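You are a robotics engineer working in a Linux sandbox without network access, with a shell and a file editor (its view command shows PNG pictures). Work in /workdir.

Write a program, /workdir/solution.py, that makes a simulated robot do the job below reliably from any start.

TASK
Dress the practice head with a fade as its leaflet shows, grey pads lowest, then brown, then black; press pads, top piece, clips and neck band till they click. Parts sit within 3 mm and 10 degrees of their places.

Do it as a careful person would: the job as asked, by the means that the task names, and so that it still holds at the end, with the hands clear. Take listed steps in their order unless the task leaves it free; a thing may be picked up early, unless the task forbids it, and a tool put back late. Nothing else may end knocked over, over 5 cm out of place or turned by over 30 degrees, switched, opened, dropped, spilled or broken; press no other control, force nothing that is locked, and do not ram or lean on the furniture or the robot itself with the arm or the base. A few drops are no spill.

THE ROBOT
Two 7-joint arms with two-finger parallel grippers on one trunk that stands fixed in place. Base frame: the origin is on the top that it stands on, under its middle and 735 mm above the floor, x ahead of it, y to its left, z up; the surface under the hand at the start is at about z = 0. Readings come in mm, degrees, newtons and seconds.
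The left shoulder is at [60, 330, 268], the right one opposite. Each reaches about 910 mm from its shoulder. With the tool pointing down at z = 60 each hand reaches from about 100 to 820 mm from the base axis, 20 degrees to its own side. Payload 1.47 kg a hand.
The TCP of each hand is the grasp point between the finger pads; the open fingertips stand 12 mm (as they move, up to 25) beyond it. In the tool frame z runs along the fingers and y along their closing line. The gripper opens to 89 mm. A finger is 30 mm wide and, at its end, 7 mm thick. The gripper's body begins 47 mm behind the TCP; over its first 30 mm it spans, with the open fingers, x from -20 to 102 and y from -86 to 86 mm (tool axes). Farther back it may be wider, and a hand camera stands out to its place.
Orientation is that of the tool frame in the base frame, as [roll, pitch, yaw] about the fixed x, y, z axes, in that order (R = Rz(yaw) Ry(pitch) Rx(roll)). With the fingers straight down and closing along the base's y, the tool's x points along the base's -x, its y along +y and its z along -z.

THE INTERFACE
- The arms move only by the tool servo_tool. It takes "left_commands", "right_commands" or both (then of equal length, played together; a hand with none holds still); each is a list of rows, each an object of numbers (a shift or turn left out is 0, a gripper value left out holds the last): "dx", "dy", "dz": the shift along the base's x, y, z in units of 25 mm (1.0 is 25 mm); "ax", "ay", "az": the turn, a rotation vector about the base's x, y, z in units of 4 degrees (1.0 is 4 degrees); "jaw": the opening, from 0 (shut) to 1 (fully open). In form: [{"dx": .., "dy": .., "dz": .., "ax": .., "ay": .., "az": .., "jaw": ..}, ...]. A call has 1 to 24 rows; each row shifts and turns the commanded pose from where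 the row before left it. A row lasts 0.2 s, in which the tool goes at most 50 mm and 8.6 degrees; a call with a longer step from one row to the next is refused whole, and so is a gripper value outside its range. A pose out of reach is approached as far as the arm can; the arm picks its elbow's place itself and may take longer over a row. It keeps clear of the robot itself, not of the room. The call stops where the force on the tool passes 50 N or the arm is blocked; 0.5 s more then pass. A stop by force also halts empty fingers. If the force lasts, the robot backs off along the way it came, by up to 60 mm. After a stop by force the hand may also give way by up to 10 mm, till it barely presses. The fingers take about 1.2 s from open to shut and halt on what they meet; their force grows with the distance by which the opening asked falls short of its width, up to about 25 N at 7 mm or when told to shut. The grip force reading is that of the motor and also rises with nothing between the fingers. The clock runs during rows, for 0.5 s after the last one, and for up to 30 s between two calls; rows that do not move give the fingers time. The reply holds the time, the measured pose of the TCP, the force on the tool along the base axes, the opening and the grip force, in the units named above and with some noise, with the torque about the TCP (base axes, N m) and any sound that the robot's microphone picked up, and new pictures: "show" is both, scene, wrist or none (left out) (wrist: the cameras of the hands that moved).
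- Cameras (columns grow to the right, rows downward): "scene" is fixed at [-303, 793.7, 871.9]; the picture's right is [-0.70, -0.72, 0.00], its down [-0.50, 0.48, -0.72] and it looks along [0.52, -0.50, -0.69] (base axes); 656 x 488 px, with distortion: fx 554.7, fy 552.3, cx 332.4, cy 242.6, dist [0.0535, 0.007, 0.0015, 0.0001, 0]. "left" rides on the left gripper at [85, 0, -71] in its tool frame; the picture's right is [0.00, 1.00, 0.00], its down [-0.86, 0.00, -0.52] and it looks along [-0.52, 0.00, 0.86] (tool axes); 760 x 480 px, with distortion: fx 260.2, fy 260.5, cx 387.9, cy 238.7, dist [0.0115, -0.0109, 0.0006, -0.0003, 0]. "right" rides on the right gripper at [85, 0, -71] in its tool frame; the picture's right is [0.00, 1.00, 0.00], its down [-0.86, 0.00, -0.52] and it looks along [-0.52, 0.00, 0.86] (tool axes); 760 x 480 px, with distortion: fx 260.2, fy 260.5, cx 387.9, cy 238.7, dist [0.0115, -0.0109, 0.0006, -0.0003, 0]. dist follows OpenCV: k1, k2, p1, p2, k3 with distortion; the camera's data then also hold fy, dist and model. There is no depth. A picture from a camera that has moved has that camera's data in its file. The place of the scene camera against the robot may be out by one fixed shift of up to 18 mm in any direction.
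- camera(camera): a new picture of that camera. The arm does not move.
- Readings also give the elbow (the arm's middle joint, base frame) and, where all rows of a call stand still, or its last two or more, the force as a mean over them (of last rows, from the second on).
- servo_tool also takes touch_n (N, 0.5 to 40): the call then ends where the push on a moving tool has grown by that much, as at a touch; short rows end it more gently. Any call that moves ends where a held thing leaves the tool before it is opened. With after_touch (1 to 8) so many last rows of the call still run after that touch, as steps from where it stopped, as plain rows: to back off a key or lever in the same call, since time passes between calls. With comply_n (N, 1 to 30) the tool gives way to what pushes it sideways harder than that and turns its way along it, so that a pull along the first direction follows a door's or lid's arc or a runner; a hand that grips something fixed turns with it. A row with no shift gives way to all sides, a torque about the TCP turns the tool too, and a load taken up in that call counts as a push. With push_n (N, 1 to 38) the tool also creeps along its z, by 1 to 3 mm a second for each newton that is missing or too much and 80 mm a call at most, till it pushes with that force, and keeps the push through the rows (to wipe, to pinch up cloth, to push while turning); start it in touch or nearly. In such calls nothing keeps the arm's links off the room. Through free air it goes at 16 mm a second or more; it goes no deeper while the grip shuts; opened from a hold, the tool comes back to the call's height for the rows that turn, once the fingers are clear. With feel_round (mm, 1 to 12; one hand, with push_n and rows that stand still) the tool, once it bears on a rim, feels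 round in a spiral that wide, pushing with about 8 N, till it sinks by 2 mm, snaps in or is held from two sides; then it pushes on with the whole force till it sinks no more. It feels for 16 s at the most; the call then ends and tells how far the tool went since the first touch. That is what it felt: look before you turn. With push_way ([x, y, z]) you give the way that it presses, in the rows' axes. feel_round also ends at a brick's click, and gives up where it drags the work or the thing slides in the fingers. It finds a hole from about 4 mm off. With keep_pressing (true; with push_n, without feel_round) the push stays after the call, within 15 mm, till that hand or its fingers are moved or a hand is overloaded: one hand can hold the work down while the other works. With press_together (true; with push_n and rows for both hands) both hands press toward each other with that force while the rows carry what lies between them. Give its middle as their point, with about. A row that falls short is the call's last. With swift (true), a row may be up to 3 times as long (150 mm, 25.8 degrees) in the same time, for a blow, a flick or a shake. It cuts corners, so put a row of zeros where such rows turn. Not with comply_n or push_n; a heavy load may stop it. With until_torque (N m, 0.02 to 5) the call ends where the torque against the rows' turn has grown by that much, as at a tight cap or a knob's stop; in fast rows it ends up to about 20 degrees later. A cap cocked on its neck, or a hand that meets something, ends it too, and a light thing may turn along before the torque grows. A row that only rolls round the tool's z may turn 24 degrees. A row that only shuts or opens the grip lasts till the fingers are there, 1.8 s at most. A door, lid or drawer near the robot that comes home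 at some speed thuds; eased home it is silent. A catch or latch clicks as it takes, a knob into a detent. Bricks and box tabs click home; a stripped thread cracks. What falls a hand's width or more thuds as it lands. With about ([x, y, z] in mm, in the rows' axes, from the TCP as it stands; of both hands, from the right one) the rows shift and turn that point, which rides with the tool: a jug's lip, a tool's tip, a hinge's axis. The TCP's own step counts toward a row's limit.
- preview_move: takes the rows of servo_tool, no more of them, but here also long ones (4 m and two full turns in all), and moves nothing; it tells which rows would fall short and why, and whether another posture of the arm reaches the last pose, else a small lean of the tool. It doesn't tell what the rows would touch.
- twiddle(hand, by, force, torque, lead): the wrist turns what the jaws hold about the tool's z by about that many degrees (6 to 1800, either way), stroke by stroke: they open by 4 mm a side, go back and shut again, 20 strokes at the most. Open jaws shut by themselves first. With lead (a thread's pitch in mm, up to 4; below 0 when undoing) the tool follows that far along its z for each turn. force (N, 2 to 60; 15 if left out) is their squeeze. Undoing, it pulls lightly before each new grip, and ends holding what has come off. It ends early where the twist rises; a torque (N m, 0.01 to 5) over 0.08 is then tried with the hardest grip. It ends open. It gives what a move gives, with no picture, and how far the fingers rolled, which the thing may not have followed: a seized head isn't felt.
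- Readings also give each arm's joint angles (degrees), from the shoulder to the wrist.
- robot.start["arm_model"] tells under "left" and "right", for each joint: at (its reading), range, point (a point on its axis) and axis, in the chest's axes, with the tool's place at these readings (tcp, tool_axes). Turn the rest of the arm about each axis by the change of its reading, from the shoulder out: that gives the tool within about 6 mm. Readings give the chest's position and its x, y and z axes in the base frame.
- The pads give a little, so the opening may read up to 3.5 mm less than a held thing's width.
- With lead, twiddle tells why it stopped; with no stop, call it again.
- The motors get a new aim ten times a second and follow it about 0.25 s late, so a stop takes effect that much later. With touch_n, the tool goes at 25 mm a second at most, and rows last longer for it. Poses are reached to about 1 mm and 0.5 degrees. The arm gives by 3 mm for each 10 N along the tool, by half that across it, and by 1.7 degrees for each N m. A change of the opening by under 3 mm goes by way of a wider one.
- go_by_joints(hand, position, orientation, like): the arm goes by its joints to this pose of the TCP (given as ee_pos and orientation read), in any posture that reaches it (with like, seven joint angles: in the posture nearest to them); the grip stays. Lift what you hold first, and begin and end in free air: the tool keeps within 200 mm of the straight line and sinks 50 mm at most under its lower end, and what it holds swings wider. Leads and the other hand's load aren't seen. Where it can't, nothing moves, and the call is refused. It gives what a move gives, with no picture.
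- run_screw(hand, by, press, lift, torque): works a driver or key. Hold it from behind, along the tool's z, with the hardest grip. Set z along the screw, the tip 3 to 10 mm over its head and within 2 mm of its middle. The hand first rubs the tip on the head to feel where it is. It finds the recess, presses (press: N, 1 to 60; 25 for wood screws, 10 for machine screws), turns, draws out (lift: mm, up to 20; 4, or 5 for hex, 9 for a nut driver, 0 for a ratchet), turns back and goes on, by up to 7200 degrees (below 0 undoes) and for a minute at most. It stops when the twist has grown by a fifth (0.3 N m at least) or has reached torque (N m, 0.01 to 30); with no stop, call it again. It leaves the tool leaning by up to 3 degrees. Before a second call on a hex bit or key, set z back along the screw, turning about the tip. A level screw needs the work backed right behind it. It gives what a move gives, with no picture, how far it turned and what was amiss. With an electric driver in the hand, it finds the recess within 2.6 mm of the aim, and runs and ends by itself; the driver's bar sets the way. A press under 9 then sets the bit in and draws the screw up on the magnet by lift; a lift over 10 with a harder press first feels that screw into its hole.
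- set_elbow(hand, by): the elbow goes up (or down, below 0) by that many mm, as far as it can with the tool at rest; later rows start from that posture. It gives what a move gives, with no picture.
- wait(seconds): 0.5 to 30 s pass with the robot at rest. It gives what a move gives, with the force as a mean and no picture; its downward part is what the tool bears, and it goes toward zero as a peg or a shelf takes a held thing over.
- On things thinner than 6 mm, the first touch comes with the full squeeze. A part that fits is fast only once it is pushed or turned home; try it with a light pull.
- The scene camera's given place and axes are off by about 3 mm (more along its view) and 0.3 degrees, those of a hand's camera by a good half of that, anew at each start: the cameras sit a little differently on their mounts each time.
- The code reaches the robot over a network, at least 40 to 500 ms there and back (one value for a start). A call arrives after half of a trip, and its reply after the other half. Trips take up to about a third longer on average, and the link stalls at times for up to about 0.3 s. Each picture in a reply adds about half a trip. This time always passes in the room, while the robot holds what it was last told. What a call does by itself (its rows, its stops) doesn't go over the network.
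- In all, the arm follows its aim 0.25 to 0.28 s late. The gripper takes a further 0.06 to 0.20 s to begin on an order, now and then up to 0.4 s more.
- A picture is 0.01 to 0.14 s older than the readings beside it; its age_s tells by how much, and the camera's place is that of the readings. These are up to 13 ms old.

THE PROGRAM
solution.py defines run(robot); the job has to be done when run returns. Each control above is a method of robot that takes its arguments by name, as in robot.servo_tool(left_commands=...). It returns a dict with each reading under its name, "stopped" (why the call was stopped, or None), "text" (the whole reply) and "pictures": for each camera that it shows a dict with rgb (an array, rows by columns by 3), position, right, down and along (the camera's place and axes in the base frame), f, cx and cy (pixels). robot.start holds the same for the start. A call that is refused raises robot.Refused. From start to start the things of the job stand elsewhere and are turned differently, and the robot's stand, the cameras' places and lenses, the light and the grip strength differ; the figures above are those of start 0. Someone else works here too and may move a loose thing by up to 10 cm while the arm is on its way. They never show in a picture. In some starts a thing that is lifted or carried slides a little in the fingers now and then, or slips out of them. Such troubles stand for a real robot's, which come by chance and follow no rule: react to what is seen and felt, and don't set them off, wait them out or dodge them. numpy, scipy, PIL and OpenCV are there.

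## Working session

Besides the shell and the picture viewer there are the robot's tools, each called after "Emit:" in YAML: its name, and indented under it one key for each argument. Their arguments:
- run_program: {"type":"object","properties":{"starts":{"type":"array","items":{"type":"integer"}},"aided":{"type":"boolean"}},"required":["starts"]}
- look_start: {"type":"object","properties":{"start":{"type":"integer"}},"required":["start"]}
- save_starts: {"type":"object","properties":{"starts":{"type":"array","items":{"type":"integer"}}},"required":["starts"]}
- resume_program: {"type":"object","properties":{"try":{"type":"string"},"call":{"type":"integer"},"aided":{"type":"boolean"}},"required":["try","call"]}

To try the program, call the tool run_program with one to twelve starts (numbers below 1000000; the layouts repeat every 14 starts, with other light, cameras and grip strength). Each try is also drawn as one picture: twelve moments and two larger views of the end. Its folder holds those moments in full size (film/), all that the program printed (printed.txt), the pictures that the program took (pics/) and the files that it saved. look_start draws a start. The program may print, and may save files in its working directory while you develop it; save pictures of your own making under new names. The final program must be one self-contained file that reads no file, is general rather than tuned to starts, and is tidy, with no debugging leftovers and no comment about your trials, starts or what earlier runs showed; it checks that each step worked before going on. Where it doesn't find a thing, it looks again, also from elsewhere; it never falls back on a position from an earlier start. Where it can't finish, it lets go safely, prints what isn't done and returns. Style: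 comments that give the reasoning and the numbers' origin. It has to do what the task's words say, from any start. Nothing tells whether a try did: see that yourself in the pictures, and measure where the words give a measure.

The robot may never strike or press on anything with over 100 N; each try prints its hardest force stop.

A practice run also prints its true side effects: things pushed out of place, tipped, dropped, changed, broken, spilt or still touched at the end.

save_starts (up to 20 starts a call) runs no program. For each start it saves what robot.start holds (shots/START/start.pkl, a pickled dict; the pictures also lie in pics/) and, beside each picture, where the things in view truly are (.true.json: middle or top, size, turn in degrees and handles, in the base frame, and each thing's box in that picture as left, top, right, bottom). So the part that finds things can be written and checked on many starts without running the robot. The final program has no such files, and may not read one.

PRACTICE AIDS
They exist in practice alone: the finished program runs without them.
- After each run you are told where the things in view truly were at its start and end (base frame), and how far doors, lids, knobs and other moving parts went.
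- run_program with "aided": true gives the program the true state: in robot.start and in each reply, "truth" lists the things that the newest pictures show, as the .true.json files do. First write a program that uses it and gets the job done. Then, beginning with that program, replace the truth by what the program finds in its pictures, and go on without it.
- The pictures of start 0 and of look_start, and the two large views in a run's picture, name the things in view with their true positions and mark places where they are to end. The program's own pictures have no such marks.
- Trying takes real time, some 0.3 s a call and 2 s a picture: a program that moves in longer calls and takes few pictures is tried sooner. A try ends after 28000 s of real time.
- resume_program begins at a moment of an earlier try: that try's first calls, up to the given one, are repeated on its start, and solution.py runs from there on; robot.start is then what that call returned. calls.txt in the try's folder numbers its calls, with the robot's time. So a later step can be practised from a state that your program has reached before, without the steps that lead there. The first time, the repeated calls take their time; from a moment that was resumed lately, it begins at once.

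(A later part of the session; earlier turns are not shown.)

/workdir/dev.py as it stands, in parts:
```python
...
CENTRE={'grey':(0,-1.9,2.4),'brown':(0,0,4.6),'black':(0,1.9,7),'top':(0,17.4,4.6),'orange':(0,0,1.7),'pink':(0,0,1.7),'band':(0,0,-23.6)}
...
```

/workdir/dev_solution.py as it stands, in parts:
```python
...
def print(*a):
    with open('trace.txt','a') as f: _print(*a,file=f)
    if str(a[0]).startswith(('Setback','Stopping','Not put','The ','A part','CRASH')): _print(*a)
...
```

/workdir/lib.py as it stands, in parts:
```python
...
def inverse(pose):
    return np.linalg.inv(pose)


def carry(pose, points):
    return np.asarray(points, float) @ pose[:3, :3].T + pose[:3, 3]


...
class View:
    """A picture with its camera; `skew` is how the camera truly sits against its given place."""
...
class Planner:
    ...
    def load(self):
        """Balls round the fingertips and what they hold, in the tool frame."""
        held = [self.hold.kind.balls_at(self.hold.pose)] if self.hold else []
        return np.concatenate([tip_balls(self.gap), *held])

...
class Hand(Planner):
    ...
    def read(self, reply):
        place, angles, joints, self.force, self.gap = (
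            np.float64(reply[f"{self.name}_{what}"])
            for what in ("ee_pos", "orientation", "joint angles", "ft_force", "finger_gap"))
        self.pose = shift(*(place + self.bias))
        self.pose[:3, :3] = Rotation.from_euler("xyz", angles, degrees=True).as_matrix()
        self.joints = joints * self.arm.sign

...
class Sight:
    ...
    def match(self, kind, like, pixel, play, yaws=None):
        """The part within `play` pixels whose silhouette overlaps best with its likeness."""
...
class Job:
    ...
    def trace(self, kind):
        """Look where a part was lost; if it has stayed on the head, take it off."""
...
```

Emit:
run_program:
  starts: [23,50,63,64,65,59,42,55]
  aided: true

```text
start 23: the program ran to its end; ended at 128 s after 56 calls; force stops 0; side effects: none; picture: runs/032_start23/film.png
truly, at the start (base frame, mm): stubble pad middle [224.0, 391.0, 7.0], turned -32.0 degrees; stubble pad middle [368.0, 364.0, 7.0], turned -36.0 degrees; stubble pad middle [565.0, 95.0, 7.0], turned 167.0 degrees; short hair pad middle [73.0, 188.0, 10.0], turned -107.0 degrees; short hair pad middle [310.0, 110.0, 10.0], turned -57.0 degrees; short hair pad middle [220.0, -99.0, 10.0], turned 161.0 degrees; long hair pad middle [235.0, 238.0, 11.0], turned -88.0 degrees; long hair pad middle [335.0, 266.0, 11.0], turned -70.0 degrees; long hair pad middle [376.0, -148.0, 11.0], turned -44.0 degrees; top hair piece middle [483.0, 222.0, 24.0], turned -104.0 degrees; orange claw clip middle [461.0, 108.0, 15.0], turned -111.0 degrees; pink claw clip middle [537.0, 15.0, 15.0], turned 141.0 degrees; neck band middle [330.0, -436.0, 28.0], turned 136.0 degrees
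truly, at the end (base frame, mm): stubble pad middle [224.0, 391.0, 7.0], turned -32.0 degrees; stubble pad middle [368.0, 364.0, 7.0], turned -36.0 degrees; stubble pad middle [565.0, 95.0, 7.0], turned 167.0 degrees; short hair pad middle [73.0, 188.0, 10.0], turned -107.0 degrees; short hair pad middle [310.0, 110.0, 10.0], turned -57.0 degrees; short hair pad middle [220.0, -99.0, 10.0], turned 161.0 degrees; long hair pad middle [235.0, 238.0, 11.0], turned -88.0 degrees; long hair pad middle [335.0, 266.0, 11.0], turned -70.0 degrees; long hair pad middle [376.0, -148.0, 11.0], turned -44.0 degrees; top hair piece middle [483.0, 222.0, 24.0], turned -104.0 degrees; orange claw clip middle [461.0, 108.0, 15.0], turned -111.0 degrees; pink claw clip middle [537.0, 15.0, 15.0], turned 141.0 degrees; neck band middle [266.0, -5.0, 117.0], turned -90.0 degrees
Stopping: test.
Not put on: grey pad, grey pad, grey pad, brown pad, brown pad, brown pad, black pad, black pad, black pad, top piece, orange clip, pink clip.

start 50: the program ran to its end; ended at 170 s after 79 calls; force stops 0; side effects: none; picture: runs/032_start50/film.png
truly, at the start (base frame, mm): stubble pad middle [154.0, 46.0, 7.0], turned 153.0 degrees; stubble pad middle [401.0, 378.0, 7.0], turned -163.0 degrees; stubble pad middle [325.0, -454.0, 7.0], turned -23.0 degrees; short hair pad middle [117.0, 213.0, 10.0], turned -151.0 degrees; short hair pad middle [358.0, 65.0, 10.0], turned -110.0 degrees; short hair pad middle [285.0, -310.0, 10.0], turned 155.0 degrees; long hair pad middle [278.0, 217.0, 11.0], turned -80.0 degrees; long hair pad middle [360.0, 201.0, 11.0], turned -90.0 degrees; long hair pad middle [197.0, -196.0, 11.0], turned -58.0 degrees; top hair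 piece middle [488.0, 196.0, 24.0], turned -56.0 degrees; orange claw clip middle [435.0, -400.0, 15.0], turned -147.0 degrees; pink claw clip middle [75.0, -224.0, 15.0], turned 134.0 degrees; neck band middle [319.0, -194.0, 28.0], turned 168.0 degrees
truly, at the end (base frame, mm): stubble pad middle [154.0, 46.0, 7.0], turned 153.0 degrees; stubble pad middle [325.0, -454.0, 7.0], turned -23.0 degrees; short hair pad middle [117.0, 213.0, 10.0], turned -151.0 degrees; short hair pad middle [358.0, 65.0, 10.0], turned -110.0 degrees; short hair pad middle [285.0, -310.0, 10.0], turned 155.0 degrees; long hair pad middle [278.0, 217.0, 11.0], turned -80.0 degrees; long hair pad middle [360.0, 201.0, 11.0], turned -90.0 degrees; long hair pad middle [197.0, -196.0, 11.0], turned -58.0 degrees; top hair piece middle [488.0, 196.0, 24.0], turned -56.0 degrees; orange claw clip middle [435.0, -400.0, 15.0], turned -147.0 degrees; pink claw clip middle [75.0, -224.0, 15.0], turned 134.0 degrees; neck band middle [266.0, -55.0, 117.0], turned 90.0 degrees
Stopping: test.
Not put on: grey pad, grey pad, grey pad, brown pad, brown pad, brown pad, black pad, black pad, black pad, top piece, orange clip, pink clip.

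start 63: the program ran to its end; ended at 137 s after 56 calls; force stops 0; side effects: none; picture: runs/032_start63/film.png
truly, at the start (base frame, mm): stubble pad middle [350.0, -33.0, 7.0], turned 141.0 degrees; stubble pad middle [274.0, 86.0, 7.0], turned -130.0 degrees; stubble pad middle [412.0, -438.0, 7.0], turned 72.0 degrees; short hair pad middle [100.0, 16.0, 10.0], turned -1.0 degrees; short hair pad middle [564.0, -174.0, 10.0], turned 27.0 degrees; short hair pad middle [205.0, -315.0, 10.0], turned 30.0 degrees; long hair pad middle [240.0, 225.0, 11.0], turned -106.0 degrees; long hair pad middle [377.0, 73.0, 11.0], turned -103.0 degrees; long hair pad middle [222.0, -417.0, 11.0], turned -112.0 degrees; top hair piece middle [483.0, -39.0, 24.0], turned -92.0 degrees; orange claw clip middle [218.0, -498.0, 15.0], turned -41.0 degrees; pink claw clip middle [318.0, -495.0, 15.0], turned 93.0 degrees; neck band middle [363.0, -353.0, 28.0], turned -7.0 degrees
truly, at the end (base frame, mm): stubble pad middle [350.0, -33.0, 7.0], turned 141.0 degrees; stubble pad middle [274.0, 86.0, 7.0], turned -130.0 degrees; stubble pad middle [412.0, -438.0, 7.0], turned 72.0 degrees; short hair pad middle [100.0, 16.0, 10.0], turned -1.0 degrees; short hair pad middle [564.0, -174.0, 10.0], turned 27.0 degrees; short hair pad middle [205.0, -315.0, 10.0], turned 30.0 degrees; long hair pad middle [240.0, 225.0, 11.0], turned -106.0 degrees; long hair pad middle [377.0, 73.0, 11.0], turned -103.0 degrees; long hair pad middle [222.0, -417.0, 11.0], turned -112.0 degrees; top hair piece middle [483.0, -39.0, 24.0], turned -92.0 degrees; orange claw clip middle [218.0, -498.0, 15.0], turned -41.0 degrees; pink claw clip middle [318.0, -495.0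, 15.0], turned 93.0 degrees; neck band middle [266.0, -155.0, 117.0], turned 90.0 degrees
Stopping: test.
Not put on: grey pad, grey pad, grey pad, brown pad, brown pad, brown pad, black pad, black pad, black pad, top piece, orange clip, pink clip.

start 64: the program ran to its end; ended at 282 s after 114 calls; force stops 0; side effects: none; picture: runs/032_start64/film.png
truly, at the start (base frame, mm): stubble pad middle [154.0, 46.0, 7.0], turned 153.0 degrees; stubble pad middle [401.0, 378.0, 7.0], turned -163.0 degrees; stubble pad middle [325.0, -454.0, 7.0], turned -23.0 degrees; short hair pad middle [117.0, 213.0, 10.0], turned -151.0 degrees; short hair pad middle [358.0, 65.0, 10.0], turned -110.0 degrees; short hair pad middle [285.0, -310.0, 10.0], turned 155.0 degrees; long hair pad middle [278.0, 217.0, 11.0], turned -80.0 degrees; long hair pad middle [360.0, 201.0, 11.0], turned -90.0 degrees; long hair pad middle [197.0, -196.0, 11.0], turned -58.0 degrees; top hair piece middle [488.0, 196.0, 24.0], turned -56.0 degrees; orange claw clip middle [435.0, -400.0, 15.0], turned -147.0 degrees; pink claw clip middle [75.0, -224.0, 15.0], turned 134.0 degrees; neck band middle [319.0, -194.0, 28.0], turned 168.0 degrees; practice head leaflet middle [584.0, -231.0, 133.0], turned -90.0 degrees
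truly, at the end (base frame, mm): stubble pad middle [154.0, 46.0, 7.0], turned 153.0 degrees; stubble pad middle [401.0, 378.0, 7.0], turned -163.0 degrees; stubble pad middle [325.0, -454.0, 7.0], turned -23.0 degrees; short hair pad middle [117.0, 213.0, 10.0], turned -151.0 degrees; short hair pad middle [358.0, 65.0, 10.0], turned -110.0 degrees; short hair pad middle [285.0, -310.0, 10.0], turned 155.0 degrees; long hair pad middle [278.0, 217.0, 11.0], turned -80.0 degrees; long hair pad middle [196.0, -195.0, 11.0], turned -58.0 degrees; orange claw clip middle [435.0, -400.0, 15.0], turned -147.0 degrees; pink claw clip middle [75.0, -224.0, 15.0], turned 134.0 degrees; neck band middle [266.0, -55.0, 117.0], turned -90.0 degrees
Setback: the neck band slipped out of the fingers.
Stopping: test.
Not put on: grey pad, grey pad, grey pad, brown pad, brown pad, brown pad, black pad, black pad, black pad, top piece, orange clip, pink clip.

start 65: the program ran to its end; ended at 138 s after 56 calls; force stops 0; side effects: none; picture: runs/032_start65/film.png
truly, at the start (base frame, mm): stubble pad middle [224.0, 391.0, 7.0], turned -32.0 degrees; stubble pad middle [368.0, 364.0, 7.0], turned -36.0 degrees; stubble pad middle [565.0, 95.0, 7.0], turned 167.0 degrees; short hair pad middle [73.0, 188.0, 10.0], turned -107.0 degrees; short hair pad middle [310.0, 110.0, 10.0], turned -57.0 degrees; short hair pad middle [220.0, -99.0, 10.0], turned 161.0 degrees; long hair pad middle [235.0, 238.0, 11.0], turned -88.0 degrees; long hair pad middle [335.0, 266.0, 11.0], turned -70.0 degrees; long hair pad middle [376.0, -148.0, 11.0], turned -44.0 degrees; top hair piece middle [483.0, 223.0, 24.0], turned -104.0 degrees; orange claw clip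 middle [461.0, 108.0, 15.0], turned -111.0 degrees; pink claw clip middle [537.0, 16.0, 15.0], turned 141.0 degrees; neck band middle [330.0, -436.0, 28.0], turned 136.0 degrees
truly, at the end (base frame, mm): stubble pad middle [224.0, 391.0, 7.0], turned -32.0 degrees; stubble pad middle [368.0, 364.0, 7.0], turned -36.0 degrees; stubble pad middle [565.0, 95.0, 7.0], turned 167.0 degrees; short hair pad middle [73.0, 188.0, 10.0], turned -107.0 degrees; short hair pad middle [310.0, 110.0, 10.0], turned -57.0 degrees; short hair pad middle [220.0, -99.0, 10.0], turned 161.0 degrees; long hair pad middle [235.0, 238.0, 11.0], turned -88.0 degrees; long hair pad middle [335.0, 266.0, 11.0], turned -70.0 degrees; long hair pad middle [376.0, -148.0, 11.0], turned -44.0 degrees; top hair piece middle [483.0, 223.0, 24.0], turned -104.0 degrees; orange claw clip middle [461.0, 108.0, 15.0], turned -111.0 degrees; pink claw clip middle [537.0, 16.0, 15.0], turned 141.0 degrees; neck band middle [266.0, -5.0, 117.0], turned -90.0 degrees
Stopping: test.
Not put on: grey pad, grey pad, grey pad, brown pad, brown pad, brown pad, black pad, black pad, black pad, top piece, orange clip, pink clip.

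start 59: the program ran to its end; ended at 154 s after 61 calls; force stops 0; side effects: none; picture: runs/032_start59/film.png
truly, at the start (base frame, mm): stubble pad middle [144.0, 168.0, 7.0], turned 84.0 degrees; stubble pad middle [483.0, 368.0, 7.0], turned 179.0 degrees; short hair pad middle [273.0, 245.0, 10.0], turned -75.0 degrees; short hair pad middle [378.0, 178.0, 10.0], turned -111.0 degrees; short hair pad middle [194.0, -104.0, 10.0], turned 91.0 degrees; long hair pad middle [329.0, 377.0, 11.0], turned -65.0 degrees; long hair pad middle [396.0, 276.0, 11.0], turned -76.0 degrees; long hair pad middle [279.0, -289.0, 11.0], turned -78.0 degrees; top hair piece middle [529.0, 225.0, 24.0], turned -72.0 degrees; orange claw clip middle [374.0, -309.0, 15.0], turned 84.0 degrees; pink claw clip middle [305.0, -371.0, 15.0], turned 102.0 degrees; neck band middle [554.0, 83.0, 28.0], turned -32.0 degrees
truly, at the end (base frame, mm): stubble pad middle [144.0, 168.0, 7.0], turned 84.0 degrees; stubble pad middle [483.0, 368.0, 7.0], turned 179.0 degrees; short hair pad middle [273.0, 245.0, 10.0], turned -75.0 degrees; short hair pad middle [378.0, 178.0, 10.0], turned -111.0 degrees; short hair pad middle [194.0, -104.0, 10.0], turned 91.0 degrees; long hair pad middle [329.0, 377.0, 11.0], turned -65.0 degrees; long hair pad middle [396.0, 276.0, 11.0], turned -76.0 degrees; top hair piece middle [529.0, 225.0, 24.0], turned -72.0 degrees; pink claw clip middle [305.0, -371.0, 15.0], turned 102.0 degrees
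Stopping: test.
Not put on: grey pad, grey pad, grey pad, brown pad, brown pad, brown pad, black pad, black pad, black pad, top piece, orange clip, pink clip.

start 42: the program ran to its end; ended at 129 s after 55 calls; force stops 0; side effects: none; picture: runs/032_start42/film.png
truly, at the start (base frame, mm): stubble pad middle [248.0, 390.0, 7.0], turned 170.0 degrees; stubble pad middle [187.0, 598.0, 7.0], turned -143.0 degrees; stubble pad middle [451.0, -235.0, 7.0], turned -28.0 degrees; short hair pad middle [271.0, 250.0, 10.0], turned 158.0 degrees; short hair pad middle [364.0, 538.0, 10.0], turned 25.0 degrees; short hair pad middle [373.0, -22.0, 10.0], turned -154.0 degrees; long hair pad middle [135.0, 475.0, 11.0], turned -55.0 degrees; long hair pad middle [335.0, 421.0, 11.0], turned -106.0 degrees; long hair pad middle [122.0, -56.0, 11.0], turned -84.0 degrees; top hair piece middle [493.0, 365.0, 24.0], turned -105.0 degrees; orange claw clip middle [351.0, -125.0, 15.0], turned 6.0 degrees; pink claw clip middle [214.0, 34.0, 15.0], turned -72.0 degrees; neck band middle [256.0, -229.0, 28.0], turned 18.0 degrees
truly, at the end (base frame, mm): stubble pad middle [248.0, 390.0, 7.0], turned 170.0 degrees; stubble pad middle [187.0, 598.0, 7.0], turned -143.0 degrees; stubble pad middle [451.0, -235.0, 7.0], turned -28.0 degrees; short hair pad middle [271.0, 250.0, 10.0], turned 158.0 degrees; short hair pad middle [364.0, 538.0, 10.0], turned 25.0 degrees; short hair pad middle [373.0, -22.0, 10.0], turned -154.0 degrees; long hair pad middle [135.0, 475.0, 11.0], turned -55.0 degrees; long hair pad middle [335.0, 421.0, 11.0], turned -106.0 degrees; long hair pad middle [122.0, -56.0, 11.0], turned -84.0 degrees; orange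 claw clip middle [351.0, -125.0, 15.0], turned 6.0 degrees; pink claw clip middle [214.0, 34.0, 15.0], turned -72.0 degrees; neck band middle [266.0, 145.0, 117.0], turned -90.0 degrees
Stopping: test.
Not put on: grey pad, grey pad, grey pad, brown pad, brown pad, brown pad, black pad, black pad, black pad, top piece, orange clip, pink clip.

start 55: the program ran to its end; ended at 323 s after 151 calls; force stops 0; side effects: none; picture: runs/032_start55/film.png
truly, at the start (base frame, mm): stubble pad middle [161.0, 236.0, 7.0], turned 70.0 degrees; stubble pad middle [301.0, 441.0, 7.0], turned -6.0 degrees; stubble pad middle [158.0, -60.0, 7.0], turned -129.0 degrees; short hair pad middle [52.0, 204.0, 10.0], turned 144.0 degrees; short hair pad middle [274.0, 182.0, 10.0], turned 65.0 degrees; short hair pad middle [373.0, -309.0, 10.0], turned 146.0 degrees; long hair pad middle [236.0, 325.0, 11.0], turned -83.0 degrees; long hair pad middle [366.0, 188.0, 11.0], turned -101.0 degrees; long hair pad middle [253.0, -198.0, 11.0], turned -96.0 degrees; top hair piece middle [484.0, 217.0, 24.0], turned -80.0 degrees; orange claw clip middle [111.0, -198.0, 15.0], turned 39.0 degrees; pink claw clip middle [194.0, -282.0, 15.0], turned -18.0 degrees; neck band middle [334.0, -104.0, 28.0], turned -71.0 degrees
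truly, at the end (base frame, mm): stubble pad middle [161.0, 236.0, 7.0], turned 70.0 degrees; stubble pad middle [301.0, 441.0, 7.0], turned -6.0 degrees; stubble pad middle [158.0, -60.0, 7.0], turned -129.0 degrees; short hair pad middle [52.0, 204.0, 10.0], turned 144.0 degrees; short hair pad middle [373.0, -309.0, 10.0], turned 146.0 degrees; long hair pad middle [253.0, -198.0, 11.0], turned -96.0 degrees; top hair piece middle [484.0, 217.0, 24.0], turned -80.0 degrees; orange claw clip middle [111.0, -198.0, 15.0], turned 39.0 degrees; pink claw clip middle [194.0, -282.0, 15.0], turned -18.0 degrees
Setback: the neck band slipped out of the fingers.
Setback: the right arm stopped: stopped (right hand): the held thing left the tool; the commanded pose is now the measured one.
Setback: the neck band slipped out of the fingers.
Stopping: test.
Not put on: grey pad, grey pad, grey pad, brown pad, brown pad, brown pad, black pad, black pad, black pad, top piece, orange clip, pink clip.
```

```bash
cd /workdir && for d in runs/032*; do echo "== $d"; sed -n '4,$p' $d/trace.txt | grep -v "^Stopping\|^Not put\|haul\|POSTURE\|REFUSED\|aside\|seen" | sed 's/  */ /g' | cut -c1-110; done; python3 - <<'E'
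from dev import *
for d in sorted(glob.glob('runs/032*')):
    for P in pickle.load(open(d+'/log.pkl','rb')):
        if P['hold'] and P['hold'][0]=='band':
            P['rgb']=np.zeros((2,2,3)); v=View(P,P['skew']); T=[t for t in P['truth'] if t['name']=='neck band']
            if T: print(d[9:],P['name'],(carry(inverse(v.tool),T[0]['centre'])-carry(P['hold'][1],CENTRE['band'])).round(1),end='; ')
    print()
E
```

```text
== runs/032_start23
band right direct w 26 lean -12 cost 7 merit -43 [ 329.8 -439.4 28.3] t 37.3 call 21
band right direct w 26 lean -12 cost 7 merit -35 [ 329.6 -436.8 28.3] t 78.6 call 28
 slid [-0.2 -0.2 1.5 0.1 -0.8 0.1] 0.93 0.87 43 041_carry_to
 push -0.7 -0.5N fast 0 [-0.5 -0.4] [-1.2 -0.7]
 release p=[ 0.7 -0.4 0.9] F=[ 1. -0.8 -0.3] gap=26.1
 push 5.3 -0.6N fast 1 [-1.2 -1.3] [-0.2 -0.2]
 home -0.7
== runs/032_start42
band left direct w 26 lean -12 cost 7 merit -49 [ 256.7 -230.2 28.3] t 36.0 call 19
band left direct w 26 lean -12 cost 7 merit -41 [ 256. -229.6 28.3] t 80.4 call 26
 push -0.1 -1.2N fast 0 [-0.1 0.5] [1.6 1. ]
 release p=[-0.1 -0.4 3.3] F=[ 0.8 -0.5 -1.2] gap=25.7
 push 5.1 0.9N fast 1 [-1.2 0.4] [0.3 1.5]
 home -0.9
== runs/032_start50
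band left RELAY w 26 lean 50 cost 30 merit -47 [ 319.3 -195.2 28.3] t 37.6 call 22
band left RELAY w 26 lean 50 cost 30 merit -38 [ 318.9 -195.9 28.3] t 71.1 call 25
band left direct w 26 lean 0 cost 0 merit -39 [560. 380. 28.3] t 111.0 call 47
band left direct w 26 lean 0 cost 0 merit -31 [560.7 379. 28.3] t 117.7 call 50
 push -0.5 0.5N fast 0 [0. 0.1] [0.5 1.3]
 release p=[ 0. -0. 2.3] F=[ 0.1 -1. 0.4] gap=26.0
 push 6.5 0.1N fast 1 [0.5 1.5] [1.9 0.6]
 home 0.5
== runs/032_start55
band right direct w 26 lean -12 cost 7 merit -35 [ 335. -104.7 28.3] t 33.8 call 21
band right direct w 26 lean -12 cost 7 merit -27 [ 334.5 -104.7 28.3] t 70.2 call 26
 lost at [217.4 11.7 269.2] 0.9 t 91.1
Setback: the neck band slipped out of the fingers.
 # 38 go_by_joints heard: thud | stopped (right hand): the held thing left the tool; the commanded pose is now
Setback: the right arm stopped: stopped (right hand): the held thing left the tool; the commanded pose is now 
band right direct w 26 lean -12 cost 7 merit -65 [ 207.2 -472.9 28.3] t 140.9 call 61
band right direct w 26 lean -12 cost 7 merit -58 [ 207.2 -471. 28.3] t 153.8 call 65
 # 76 go_by_joints stopped (right hand): the held thing left the tool; the commanded pose is now the measured 
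 lost at [ 298.6 -207. 164. ] 0.0 t 180.0
Setback: the neck band slipped out of the fingers.
band/side left RELAY w 7 lean 0 cost 0 merit -10 [ 350.8 -207.5 12.6] t 189.0 call 82
band/side left RELAY w 7 lean 0 cost 0 merit -2 [ 349.8 -206.8 12.6] t 204.8 call 89
 meeting -11 26 (array([ -1.3, -17.5, -22.6, 122.9, -52.4, 81.2, -105.4]), array([-56.3, 9.4, 63.4, 101.7, 49.
band right direct w 26 lean 0 cost 0 merit -34 [ 400. -180. 28.3] t 266.9 call 119
band right direct w 26 lean 0 cost 0 merit -26 [ 400.1 -180.1 28.3] t 272.7 call 122
 push -0.2 1.0N fast 0 [-0.2 -1.3] [-0.3 0.4]
 release p=[ 0.2 -1.4 2.7] F=[0.7 0.7 1. ] gap=26.2
 push 7.3 1.2N fast 1 [-0.2 -0.9] [0.5 0.4]
 home 1.3
== runs/032_start59
band right direct w 26 lean 0 cost 0 merit -36 [555. 84.3 28.3] t 54.4 call 27
band right direct w 26 lean 0 cost 0 merit -28 [554.2 83. 28.3] t 100.2 call 34
 slid [-0.6 -0.1 5. -1.2 0.7 -0.2] 0.84 0.38 42 048_carry_to
 push 5.0 -0.5N fast 1 [ 0.3 -0.4] [-0.8 3.4]
 release p=[-0.3 -0.1 -0.2] F=[ 1.8 2.2 -0.7] gap=26.0
== runs/032_start63
band right direct w 26 lean 0 cost 0 merit -54 [ 362.1 -352.7 28.3] t 38.9 call 19
band right direct w 26 lean 0 cost 0 merit -46 [ 362.7 -352.7 28.3] t 80.2 call 25
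 push 0.1 1.1N fast 0 [ 0. -0.6] [-0. 0.4]
 release p=[-0. -0.6 3.2] F=[-0.1 0. 0.3] gap=26.2
 push 7.5 1.2N fast 1 [-0.4 -1. ] [ 0.2 -0.8]
 home 1.5
== runs/032_start64
band left RELAY w 26 lean 50 cost 30 merit -46 [ 317.8 -193.8 28.3] t 42.9 call 22
band left RELAY w 26 lean 50 cost 30 merit -38 [ 319.1 -194.1 28.3] t 77.6 call 25
 # 35 go_by_joints heard: thud | stopped (left hand): the held thing left the tool; the commanded pose is now 
 lost at [ 237.6 -131.5 300.5] 0.2 t 100.6
Setback: the neck band slipped out of the fingers.
 stray False 042_trace
band/over left RELAY w 26 lean -36 cost 22 merit -49 [ 224.6 -157.8 28.3] t 119.3 call 45
band/over left RELAY w 26 lean -36 cost 22 merit -42 [ 224.6 -156.9 28.3] t 140.3 call 52
 meeting -12 26 (array([-70.8, -17.7, 47.2, 132. , -62.6, 75.4, 41.2]), array([-43.2, -5. , 31.7, 139.5, 80.6,
band right direct w 26 lean -12 cost 7 merit -31 [220. 120. 28.3] t 222.7 call 86
band right direct w 26 lean -12 cost 7 merit -23 [220.1 119.7 28.3] t 227.7 call 89
 push -0.6 -0.9N fast 0 [0.2 0. ] [ 1. -0.2]
 release p=[-0.1 0. 2.9] F=[-0.5 0.3 -1.1] gap=26.1
 push 5.4 1.8N fast 1 [-0.9 -1.1] [-1.4 -0.7]
 home -0.6
== runs/032_start65
band right direct w 26 lean -12 cost 7 merit -44 [ 331.2 -439. 28.3] t 39.9 call 21
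band right direct w 26 lean -12 cost 7 merit -37 [ 330.2 -436.4 28.3] t 82.7 call 28
 slid [-0.4 -0.1 1.5 -0. -0.6 -0.1] 0.93 0.84 40 041_carry_to
 push 0.0 -0.4N fast 0 [-0.4 -0.9] [-2.1 1.7]
 release p=[ 0.3 -0.8 1.3] F=[ 1.4 1.2 -0.5] gap=26.1
 push 5.4 0.4N fast 1 [-1.1 -1.1] [-0.1 0.8]
 home -0.6
start23 041_carry_to [ 0.2  0.1 -0.4]; start23 044_set_on [-0.2  0.4  0.7]; 
start42 040_carry_to [-1.4 -0.5  0.4]; start42 043_set_on [-0.7 -1.  -0. ]; 
start50 043_put_down [ 0.1  0.8 -0.7]; start50 064_carry_to [-0.5 -1.1  0. ]; start50 067_set_on [-0.4 -1.1 -0.6]; 
start55 115_put_down [ 0.2 -0.4 -1. ]; start55 135_carry_to [0.8 0.2 0.3]; start55 138_set_on [0.7 0.  0.3]; 
start59 048_carry_to [-0.2 -0.3  4.9]; start59 050_carry_to [-0.1  0.   5.4]; start59 053_set_on [-0.2 -0.5  5.3]; 
start63 040_carry_to [-0.1  0.1 -0.1]; start63 043_set_on [-0.6  0.1 -0. ]; 
start64 082_put_down [ 2.5 -0.3  0.7]; start64 100_carry_to [ 0.5 -0.5 -0.2]; start64 103_set_on [ 0.2 -0.3 -0.3]; 
start65 041_carry_to [-0.8 -0.9  0. ]; start65 044_set_on [-0.6 -0.7  0.4]; 
```

```bash
cd /workdir && cat > t_sl.py <<'E'
import glob,re,collections
N=collections.Counter(); S=collections.Counter()
for d in sorted(glob.glob('runs/02[0-9]*')+glob.glob('runs/03*')):
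    try: L=open(d+'/trace.txt').read().split('\n')
    except: continue
    last=None; forced=False; seen=False
    for l in L:
        if m:=re.match(r'(\S+) (left|right) (direct|RELAY) w (\S+) lean (\S+) .* t (\S+) call',l):
            last=(m[1],m[4],abs(int(m[5]))); t0=float(m[6]); forced=False; met=False
            if seen: N[last[0].split('/')[0],min(last[2],36)//13]+=1
            seen=False
        elif l.startswith('  seen'): seen=True
        elif 'meeting' in l: met=True
        elif 'test drops' in l or 'DROP' in l: forced=True
        elif m:=re.match(r'  lost at \[(.*?)\] (\S+) t (\S+)',l):
            if not forced and last: print(d[5:],last,'met' if met else '',m[1],'dt',round(float(m[3])-t0)); S[last[0].split('/')[0],min(last[2],36)//13]+=1
print({k:(S[k],N[k]) for k in sorted(N)})
E
python3 t_sl.py
```

```text
021_start3 ('black/over', '48.5', 0)  278.1 222.2 115.5 dt 18
021_start6 ('grey', '43', 12)  167.  457.  117.7 dt 17
022_start17 ('top', '50', 50)  318.5 258.9 126.8 dt 30
022_start17 ('orange/side', '42', 0) met  417.9 -294.1  117.4 dt 19
022_start17 ('pink', '17', 24)   442.  -283.7  155.1 dt 17
023_start16 ('band', '26', 0)   449.6 -272.7  188.9 dt 21
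023_start16 ('top', '50', 12)  499.1 190.8 227.3 dt 21
023_start16 ('black', '48.5', 0)   200.7 -174.1  156.1 dt 23
023_start16 ('black', '48.5', 0)  533.6 292.1 245.2 dt 20
023_start16 ('grey', '43', 36)  444.3 364.9 102.2 dt 22
023_start16 ('grey', '43', 36)   412.7 -226.8  118.8 dt 26
023_start16 ('pink', '17', 36)   342.2 -130.6  234.8 dt 18
023_start16 ('pink', '17', 12)   356.8 -142.2  125.8 dt 22
023_start22 ('band', '26', 0)  564.  208.3 252.9 dt 20
023_start22 ('top', '50', 12)  473.9 168.3 185.1 dt 22
023_start22 ('top', '50', 24)   224.8 -564.   139.3 dt 20
023_start22 ('top', '50', 12)   293.1 -578.5  139.  dt 21
023_start22 ('black', '48.5', 0)  341.4 174.7 161.1 dt 21
023_start22 ('black', '48.5', 0)  359.5 198.4 128.2 dt 21
023_start22 ('grey', '43', 12)   344.4 -422.3  104.9 dt 19
023_start22 ('grey', '43', 12)  151.1  47.3 119.6 dt 21
023_start22 ('pink', '17', 36)   156.8 -224.7  167.5 dt 23
024_start16 ('band', '26', 0)   465.7 -230.2  243.  dt 21
024_start16 ('top', '50', 12)  493.8 248.1 157.8 dt 24
024_start16 ('top', '50', 12)  462.8 208.  184.9 dt 24
024_start16 ('top', '50', 12)  506.7 196.5 173.4 dt 22
024_start16 ('grey', '43', 36)   421.5 -184.4  145.3 dt 22
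024_start16 ('grey', '43', 36)  478.5 265.8 106.9 dt 28
024_start16 ('grey', '43', 36)  198.9 213.1 128.7 dt 26
024_start16 ('orange', '17', 36)  525.5 162.6 106.  dt 20
024_start16 ('orange', '17', 12)  451.2 262.7 185.3 dt 22
024_start18 ('band', '26', 12)   369.4 -293.1  180.4 dt 20
024_start18 ('band', '26', 0)   332.6 -262.8  336.7 dt 19
024_start18 ('band', '26', 0)  453.2 311.9 143.3 dt 20
024_start18 ('band', '26', 12)  159.4 121.9 151.9 dt 24
024_start18 ('top', '50', 12)  449.6 120.9 170.6 dt 21
024_start18 ('top', '50', 12)  434.9  99.7 223.1 dt 27
024_start18 ('top', '50', 0)  403.7  83.7 166.1 dt 25
024_start18 ('grey', '43', 0)  272.8 156.3 111.3 dt 22
024_start18 ('grey', '43', 0)  240.  153.6 103.2 dt 23
024_start18 ('grey', '43', 0)  226.1 158.6 100.2 dt 26
024_start18 ('orange', '17', 36)  468.5  -1.  287.6 dt 19
024_start18 ('orange', '17', 12)  186.6 119.8 124.3 dt 20
024_start20 ('band', '26', 12)  229.  -62.8 172.4 dt 22
024_start20 ('band', '26', 0)  201.7 173.2 173.9 dt 24
024_start20 ('band', '26', 0)  435.8 437.3 175.9 dt 30
024_start20 ('band', '26', 0)  191.6 167.5 178.3 dt 22
024_start20 ('top', '50', 12)  478.1 256.2 166.8 dt 24
024_start20 ('top', '50', 12)  458.4 244.7 115.6 dt 33
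024_start20 ('top', '50', 12)  490.9 238.4 194.4 dt 22
024_start20 ('grey', '43', 36)  364.7 434.3 124.5 dt 22
024_start20 ('grey', '43', 36)  546.2 338.6 217.1 dt 24
024_start20 ('grey', '43', 36)  556.  379.9 104.8 dt 22
024_start20 ('orange', '17', 36)   298.  -402.   130.8 dt 22
024_start20 ('orange', '17', 24)   302.6 -359.6  124.5 dt 23
025_start23 ('band', '26', 12)  430.  160.3 541.9 dt 18
025_start25 ('black', '48.5', 0)  443.6  -8.2 341.  dt 27
026_start23 ('black', '48.5', 24)  265.8 203.   78.9 dt 30
026_start23 ('band', '26', 12)  139.6 -82.2 169.3 dt 23
026_start25 ('grey', '43', 0)  217.8  -2.9 213.8 dt 27
027_start29 ('grey/over', '43', 0) met 218.9   2.2  77.1 dt 65
027_start29 ('band/side', '7', 0)   81.7 505.6 119.4 dt 16
027_start29 ('band', '26', 12)  341.8  96.4 168.4 dt 24
028_start31 ('black', '48.5', 0)  396.2  50.4 297.7 dt 19
028_start31 ('black/over', '48.5', 0)  452.4 333.2 115.6 dt 16
028_start31 ('black/over', '48.5', 0)  452.5 328.4 116.2 dt 16
028_start33 ('band', '26', 0)   259.9 -356.1  168.5 dt 24
028_start40 ('grey', '58', 36)  106.2 182.   99.1 dt 26
028_start40 ('grey', '43', 36)  408.6 325.6  97.7 dt 26
029_start3 ('brown', '47', 0)  279.8 221.4  92.8 dt 34
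029_start3 ('brown', '47', 0)  159.3 139.2 125.5 dt 52
030_start42 ('brown', '47', 0)  253.5 -51.4  86.2 dt 33
030_start42 ('top', '50', 12)  444.7 375.5 143.6 dt 19
030_start42 ('top', '50', 12)  481.5 304.4 108.6 dt 20
030_start43 ('black', '48.5', 0)  260.8 834.3 128.1 dt 15
030_start50 ('grey', '43', 12)   295.2 -356.2   97.5 dt 20
030_start50 ('band', '26', 50)   240.9 -177.1  136.6 dt 18
030_start54 ('grey', '58', 36)  149.2 129.9 173.2 dt 33
030_start55 ('grey', '43', 0)  155.6 -57.7 116.6 dt 17
030_start55 ('black', '48.5', 24)   392.1 -277.5   88.4 dt 30
031_start59 ('brown', '47', 0)   226.5 -177.5   59.7 dt 42
031_start59 ('pink', '17', 24)   495.9 -185.2  157.3 dt 22
031_start63 ('grey', '43', 0)  271.7 -74.  206.8 dt 23
031_start63 ('grey', '43', 36)  249.   33.9 103.9 dt 20
031_start63 ('band', '26', 0)   361.9 -353.   167.9 dt 24
031_start63 ('band', '26', 12)   381.  -366.5  167.7 dt 21
031_start63 ('band/side', '7', 0) met 559.3  19.3 100.7 dt 68
031_start64 ('band', '26', 50)   241.4 -143.5  198.  dt 26
031_start65 ('band', '26', 12)   253.3 -210.9  171.2 dt 23
031_start65 ('band/over', '26', 12) met 279.8 219.7 159.3 dt 81
032_start55 ('band', '26', 12)  217.4  11.7 269.2 dt 21
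032_start55 ('band', '26', 12)   298.6 -207.   164.  dt 26
032_start64 ('band', '26', 50)   237.6 -131.5  300.5 dt 23
{('band', 0): (23, 132), ('band', 2): (3, 11), ('black', 0): (10, 273), ('black', 1): (2, 29), ('black', 2): (0, 15), ('brown', 0): (4, 245), ('brown', 1): (0, 15), ('brown', 2): (0, 58), ('grey', 0): (11, 167), ('grey', 1): (0, 53), ('grey', 2): (12, 124), ('orange', 0): (3, 40), ('orange', 1): (1, 16), ('orange', 2): (3, 23), ('pink', 0): (1, 44), ('pink', 1): (2, 15), ('pink', 2): (2, 26), ('top', 0): (14, 81), ('top', 1): (1, 3), ('top', 2): (1, 17)}
```

```bash
cd /workdir && ls && cat build.sh && wc -l prog/* && cat prog/25_parts.py
```

```text
bad1.pkl
bad2.pkl
build.sh
dev.py
dev_solution.py
devlib.py
dry.py
fake.py
feas.py
fit0.py
geo.py
headfit0.py
heads.pkl
held.pkl
lead0.pkl
lead1.pkl
leaflets.pkl
lib.py
mk_held.py
mk_over.py
mont.py
over.pkl
pics
prog
prog_025
prog_026
prog_028
prog_031
runs
selfD.pkl
shots
solution.py
src
start0
sub.py
t.py
t1.py
t2.py
t_a.py
t_all.py
t_at.py
t_b.py
t_blk.py
t_c.py
t_carry.py
t_clip.py
t_cover.py
t_det.py
t_fit.py
t_go.py
t_goes.py
t_goes2.py
t_held.py
t_hold.py
t_lead.py
t_lead2.py
t_lead3.py
t_leaf.py
t_like.py
t_m.py
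t_map.py
t_mount.py
t_over.py
t_q4.py
t_r.py
t_rest.py
t_route.py
t_s2.py
t_s3.py
t_s4.py
t_self.py
t_self2.py
t_self3.py
t_self4.py
t_self5.py
t_self6.py
t_self7.py
t_self8.py
t_shapes.py
t_show.py
t_shows.py
t_sl.py
t_slide.py
t_stray.py
t_sweep.py
t_vague.py
tr.sh
tr2.sh
v
cat prog/*.py > devlib.py
cat devlib.py src/rec.py > dev_solution.py
grep -v '#DEV' devlib.py > lib.py
    89 prog/10_geometry.py
    48 prog/20_shapes.py
   166 prog/25_parts.py
   110 prog/30_camera.py
    87 prog/35_fit.py
   110 prog/40_head.py
   111 prog/60_arm.py
   115 prog/65_room.py
   463 prog/70_hand.py
   222 prog/75_table.py
    75 prog/78_held.py
   198 prog/80_plan.py
   214 prog/85_handle.py
   357 prog/90_job.py
  2365 total


def cells(lattice):
    """The convex pieces between the rows and columns of a two-layer lattice of points."""
    rows, columns = lattice.shape[:2]
    return np.array([lattice[i:i + 2, j:j + 2].reshape(8, 3)
                     for i in range(rows - 1) for j in range(columns - 1)])


def shell(directions, thickness, flare):
    """A patch of hair that lies on the skull in these directions from its middle; its top is
    its underside, raised and scaled by `flare`."""
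    under = directions / norm(directions, axis=-1, keepdims=True) * 90.5 - [0, 0, SKULL_RADIUS]
    return cells(np.stack([under, under * flare + [0, 0, thickness]], 2))


def direction(latitude, longitude, stud):
    """A direction from the skull's middle, in the frame of the middle stud at latitude `stud`."""
    return carry(inverse(on_skull(stud, 0, 0)), on_skull(latitude, longitude, 1)[:3, 3])


def pad_pieces(colour, thickness, flare):
    """A pad fills its cell of the studs' grid, with straight edges from corner to corner."""
    row = ROWS[colour]
    lower, upper = (np.linspace(direction(row + lat, 18, row), direction(row + lat, -18, row), 7)
                    for lat in (-12.5, 12.5))
    return shell(np.linspace(lower, upper, 5), thickness, flare)


TUFTS = {"orange": shift(-20.3, -0.4, 32.7), "pink": shift(20.3, -0.4, 32.7)}  # the clips' places


def top_pieces():
    corners = np.array([direction(42.8, lon, CROWN) for lon in (55.9, 17.9, -17.9, -55.9)])
    back = np.array([np.interp(np.linspace(0, 3, 10), range(4), c) for c in corners.T]).T
    front = np.linspace([-0.357, 0.592, 0.723], [0.357, 0.592, 0.723], 10)
    tufts = [carry(tuft, box((-4.5, 4.5), (-16, 16), (-22, -1))) for tuft in TUFTS.values()]
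    return np.concatenate([shell(np.linspace(back, front, 8), 9.5, (1.11, 1.095, 0.8)), tufts])


def clip_pieces():
    pieces = [box((-8.4, 8.4), (-20.7, 20.7), (0, 2.3))]
    for side in (-1, 1):
        wing, teeth = side * np.array([4.4, 6.4]), side * np.array([5.9, 8.4])
        pieces.append(np.r_[box(wing, (-17, 17), [2.3]), box(wing, (-10, 10), [16])])
        pieces += [box(teeth, (y - 2.2, y + 2.2), (-12.6, 0)) for y in np.linspace(-18, 18, 5)]
    return np.array(pieces)


def band_pieces():
    angle = np.radians(np.linspace(-94.3, 94.3, 17))[:, None, None]
    radius, y = np.array([47.8, 52.6]), np.array([[-12.6], [12.6]])
    return cells(np.stack(np.broadcast_arrays(radius * np.sin(angle), y,
                                              radius * np.cos(angle) - 48), -1))


class Grasp:
    """A way to hold a part: the fingers come down the z of the frame `spot` till their tips are
    level with it, and close on `width`. The hand is turned by `yaw` about that z and leans by
    `lean` about its closing line. It may come `askew`: the closing fingers then turn the part."""

    def __init__(self, width, spot, yaw, lean, mounts=False, askew=0):
        self.width, self.spot, self.yaw, self.lean, self.askew = width, spot, yaw, lean, askew
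        self.squaring = spot @ turn("z", askew) @ inverse(spot)
        self.cost = 0.6 * abs(lean) + abs(askew)
        self.mounts = mounts  # False: good only to move the part across the table
        # A leaning finger holds with its lower corner, so that is brought nearer to the spot.
        pivot = np.clip(0.4 * lean, -9, 9)
        dip = (15 - abs(pivot)) * abs(np.sin(np.radians(lean)))
        self.tool = (spot @ shift(z=dip) @ turn("z", yaw) @ turn("y", lean)
                     @ shift(x=-pivot) @ DOWN @ shift(z=-tip_length(width)))
        self.opening = np.clip(width + 14 + 0.7 * abs(askew), 28, OPEN)


def grasps(width, spot, closing, mounting_lean=-1):
    """All grasps that close along one of a spot's axes, "x" or "y"."""
    return [Grasp(width, spot, yaw + 90 * (closing == "x"), lean, abs(lean) <= mounting_lean)
            for lean in (0, 12, -12, 24, -24, 36, -36, 50) for yaw in (0, 180)]


class Kind:
    """A kind of part. Its frame lies where it meets its stud or tuft: z outward, y toward the
    crown. On the table it rests tilted by `tilt` about its x."""

    def __init__(self, name, pieces, tilt, symmetric, ways):
        self.name, self.pieces, self.symmetric, self.grasps = name, pieces, symmetric, ways
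        self.colour = "black" if name == "top" else name
        self.title = {"top": "top piece", "band": "neck band"}.get(
            name, name + (" pad" if name in ROWS else " clip"))
        self.lying = shift(z=-carry(turn("x", tilt), pieces)[..., 2].min()) @ turn("x", tilt)
        self.low, self.high = pieces.min((0, 1)), pieces.max((0, 1))
        self.middle = (self.low + self.high) / 2
        self.upright, self.turned = self, np.eye(4)
        # For the planner: one 10 mm ball for each 16 mm cube that holds the middle of a piece.
        middles = pieces.mean(1)
        cube = np.unique(np.round(middles / 16), axis=0, return_inverse=True)[1].ravel()
        self.balls = np.array([[*middles[cube == k].mean(0), 10] for k in range(cube.max() + 1)])

    def makeshifts(self):
        """Many more grasps, for a part that lies where none of the usual ones fits."""
        return [Grasp(usual.width, usual.spot, usual.yaw, lean, askew=askew)
                for usual in self.grasps if usual.lean == 0
                for lean in range(-60, 67, 6) for askew in (0, 12, -12, 24, -24)]

    def balls_at(self, pose):
        return np.c_[carry(pose, self.balls[:, :3]), self.balls[:, 3]]

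    def lying_at(self, place, yaw):
        """The part's pose when it lies on the table with its middle over a place."""
        pose = turn("z", yaw) @ self.lying
        return shift(*(place[:2] - carry(pose, self.middle)[:2])) @ pose

    def overturned(self, turned, tilt, symmetric, ways):
        """The kind as it may lie after a fall, in a frame whose z is up again."""
        other = Kind(self.name, carry(turned, self.pieces), tilt, symmetric, ways)
        other.upright, other.turned = self, turned
        other.colour += " back" * (self.colour in ROWS)
        return other


# Pads are put on held across their rows, where only the thinner row below is in the fingers'
# way: the tips stay about level with that row's top. On the band they reach 3 mm beyond its inner
# face, since it would drop out of a shallower grip as soon as it slid.
KINDS = {kind.name: kind for kind in (
    Kind("grey", pad_pieces("grey", 9.3, (1.03, 1.025, 1.35)), 1.3, False,
         grasps(43, shift(0, -2, -1), "y", 36) + grasps(58, shift(0, -2, -1.5), "x")),
    Kind("brown", pad_pieces("brown", 13.2, (1.08, 1.07, 1.1)), 0, True,
         grasps(47, shift(z=7), "y", 12) + grasps(47, shift(), "y") + grasps(63, shift(z=-1), "x")),
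    Kind("black", pad_pieces("black", 15.3, (1.145, 1.065, 1.05)), -1.3, False,
         grasps(48.5, shift(0, 2, 10.5), "y", 0) + grasps(48.5, shift(0, 2, 1), "y")
         + grasps(62, shift(y=2), "x")),
    Kind("top", top_pieces(), 6.4, False, grasps(50, shift(z=17), "x", 36)),
    *(Kind(name, clip_pieces(), 0, True,
           grasps(17, shift(z=-5), "x", 36) + grasps(42, shift(z=-6), "y")) for name in TUFTS),
    Kind("band", band_pieces(), 0, True,
         grasps(26, shift(z=-3), "y", 12) + grasps(26, shift(z=-8), "y")))}
NECK = on_skull(0, 0, 48.5) @ shift(y=-108.3)  # the band's place


def overturned_kinds():
    """The parts on their backs, and the clips and the band on their sides too."""
    def across(width, spots):
        return [grasp for spot in spots for grasp in grasps(width, spot, "y")]

    over = turn("y", 180)
    for name in ROWS:
        pad = KINDS[name]
        spot = shift(0, pad.middle[1], 1.5 - pad.high[2])
        yield pad.overturned(over, 0, pad.symmetric, grasps(pad.grasps[0].width, spot, "y")
                             + grasps(pad.grasps[-1].width, spot, "x"))
    # The top piece stands on its tufts or tips onto its front. It is too wide for the fingers, so
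    # they take it by a side of its rim.
    rims = [over @ shift(z=-SKULL_RADIUS) @ turn("z", side) @ turn("x", -25) @ shift(z=95.5)
            @ turn("x", -90) for side in (-90, 90)]
    for tilt in (0, -38):
        yield KINDS["top"].overturned(over, tilt, False, across(20, rims))
    for name in TUFTS:
        yield KINDS[name].overturned(over, 0, True, across(42, [shift(z=-6)]))
        yield KINDS[name].overturned(turn("y", 90), 0, False, across(42, [shift(-3, 0, -5)]))
    # The band is taken off its middle, which is left for the other hand.
    sides = [shift(0, 48, -8) @ turn("z", side) @ shift(y=-50.2) for side in (-60, 60)]
    yield KINDS["band"].overturned(turn("x", 90), 0, False, across(7, sides))
    yield KINDS["band"].overturned(over, 0, True, across(26, [shift(38, 0, 5)]))


OVERTURNED = list(overturned_kinds())
```

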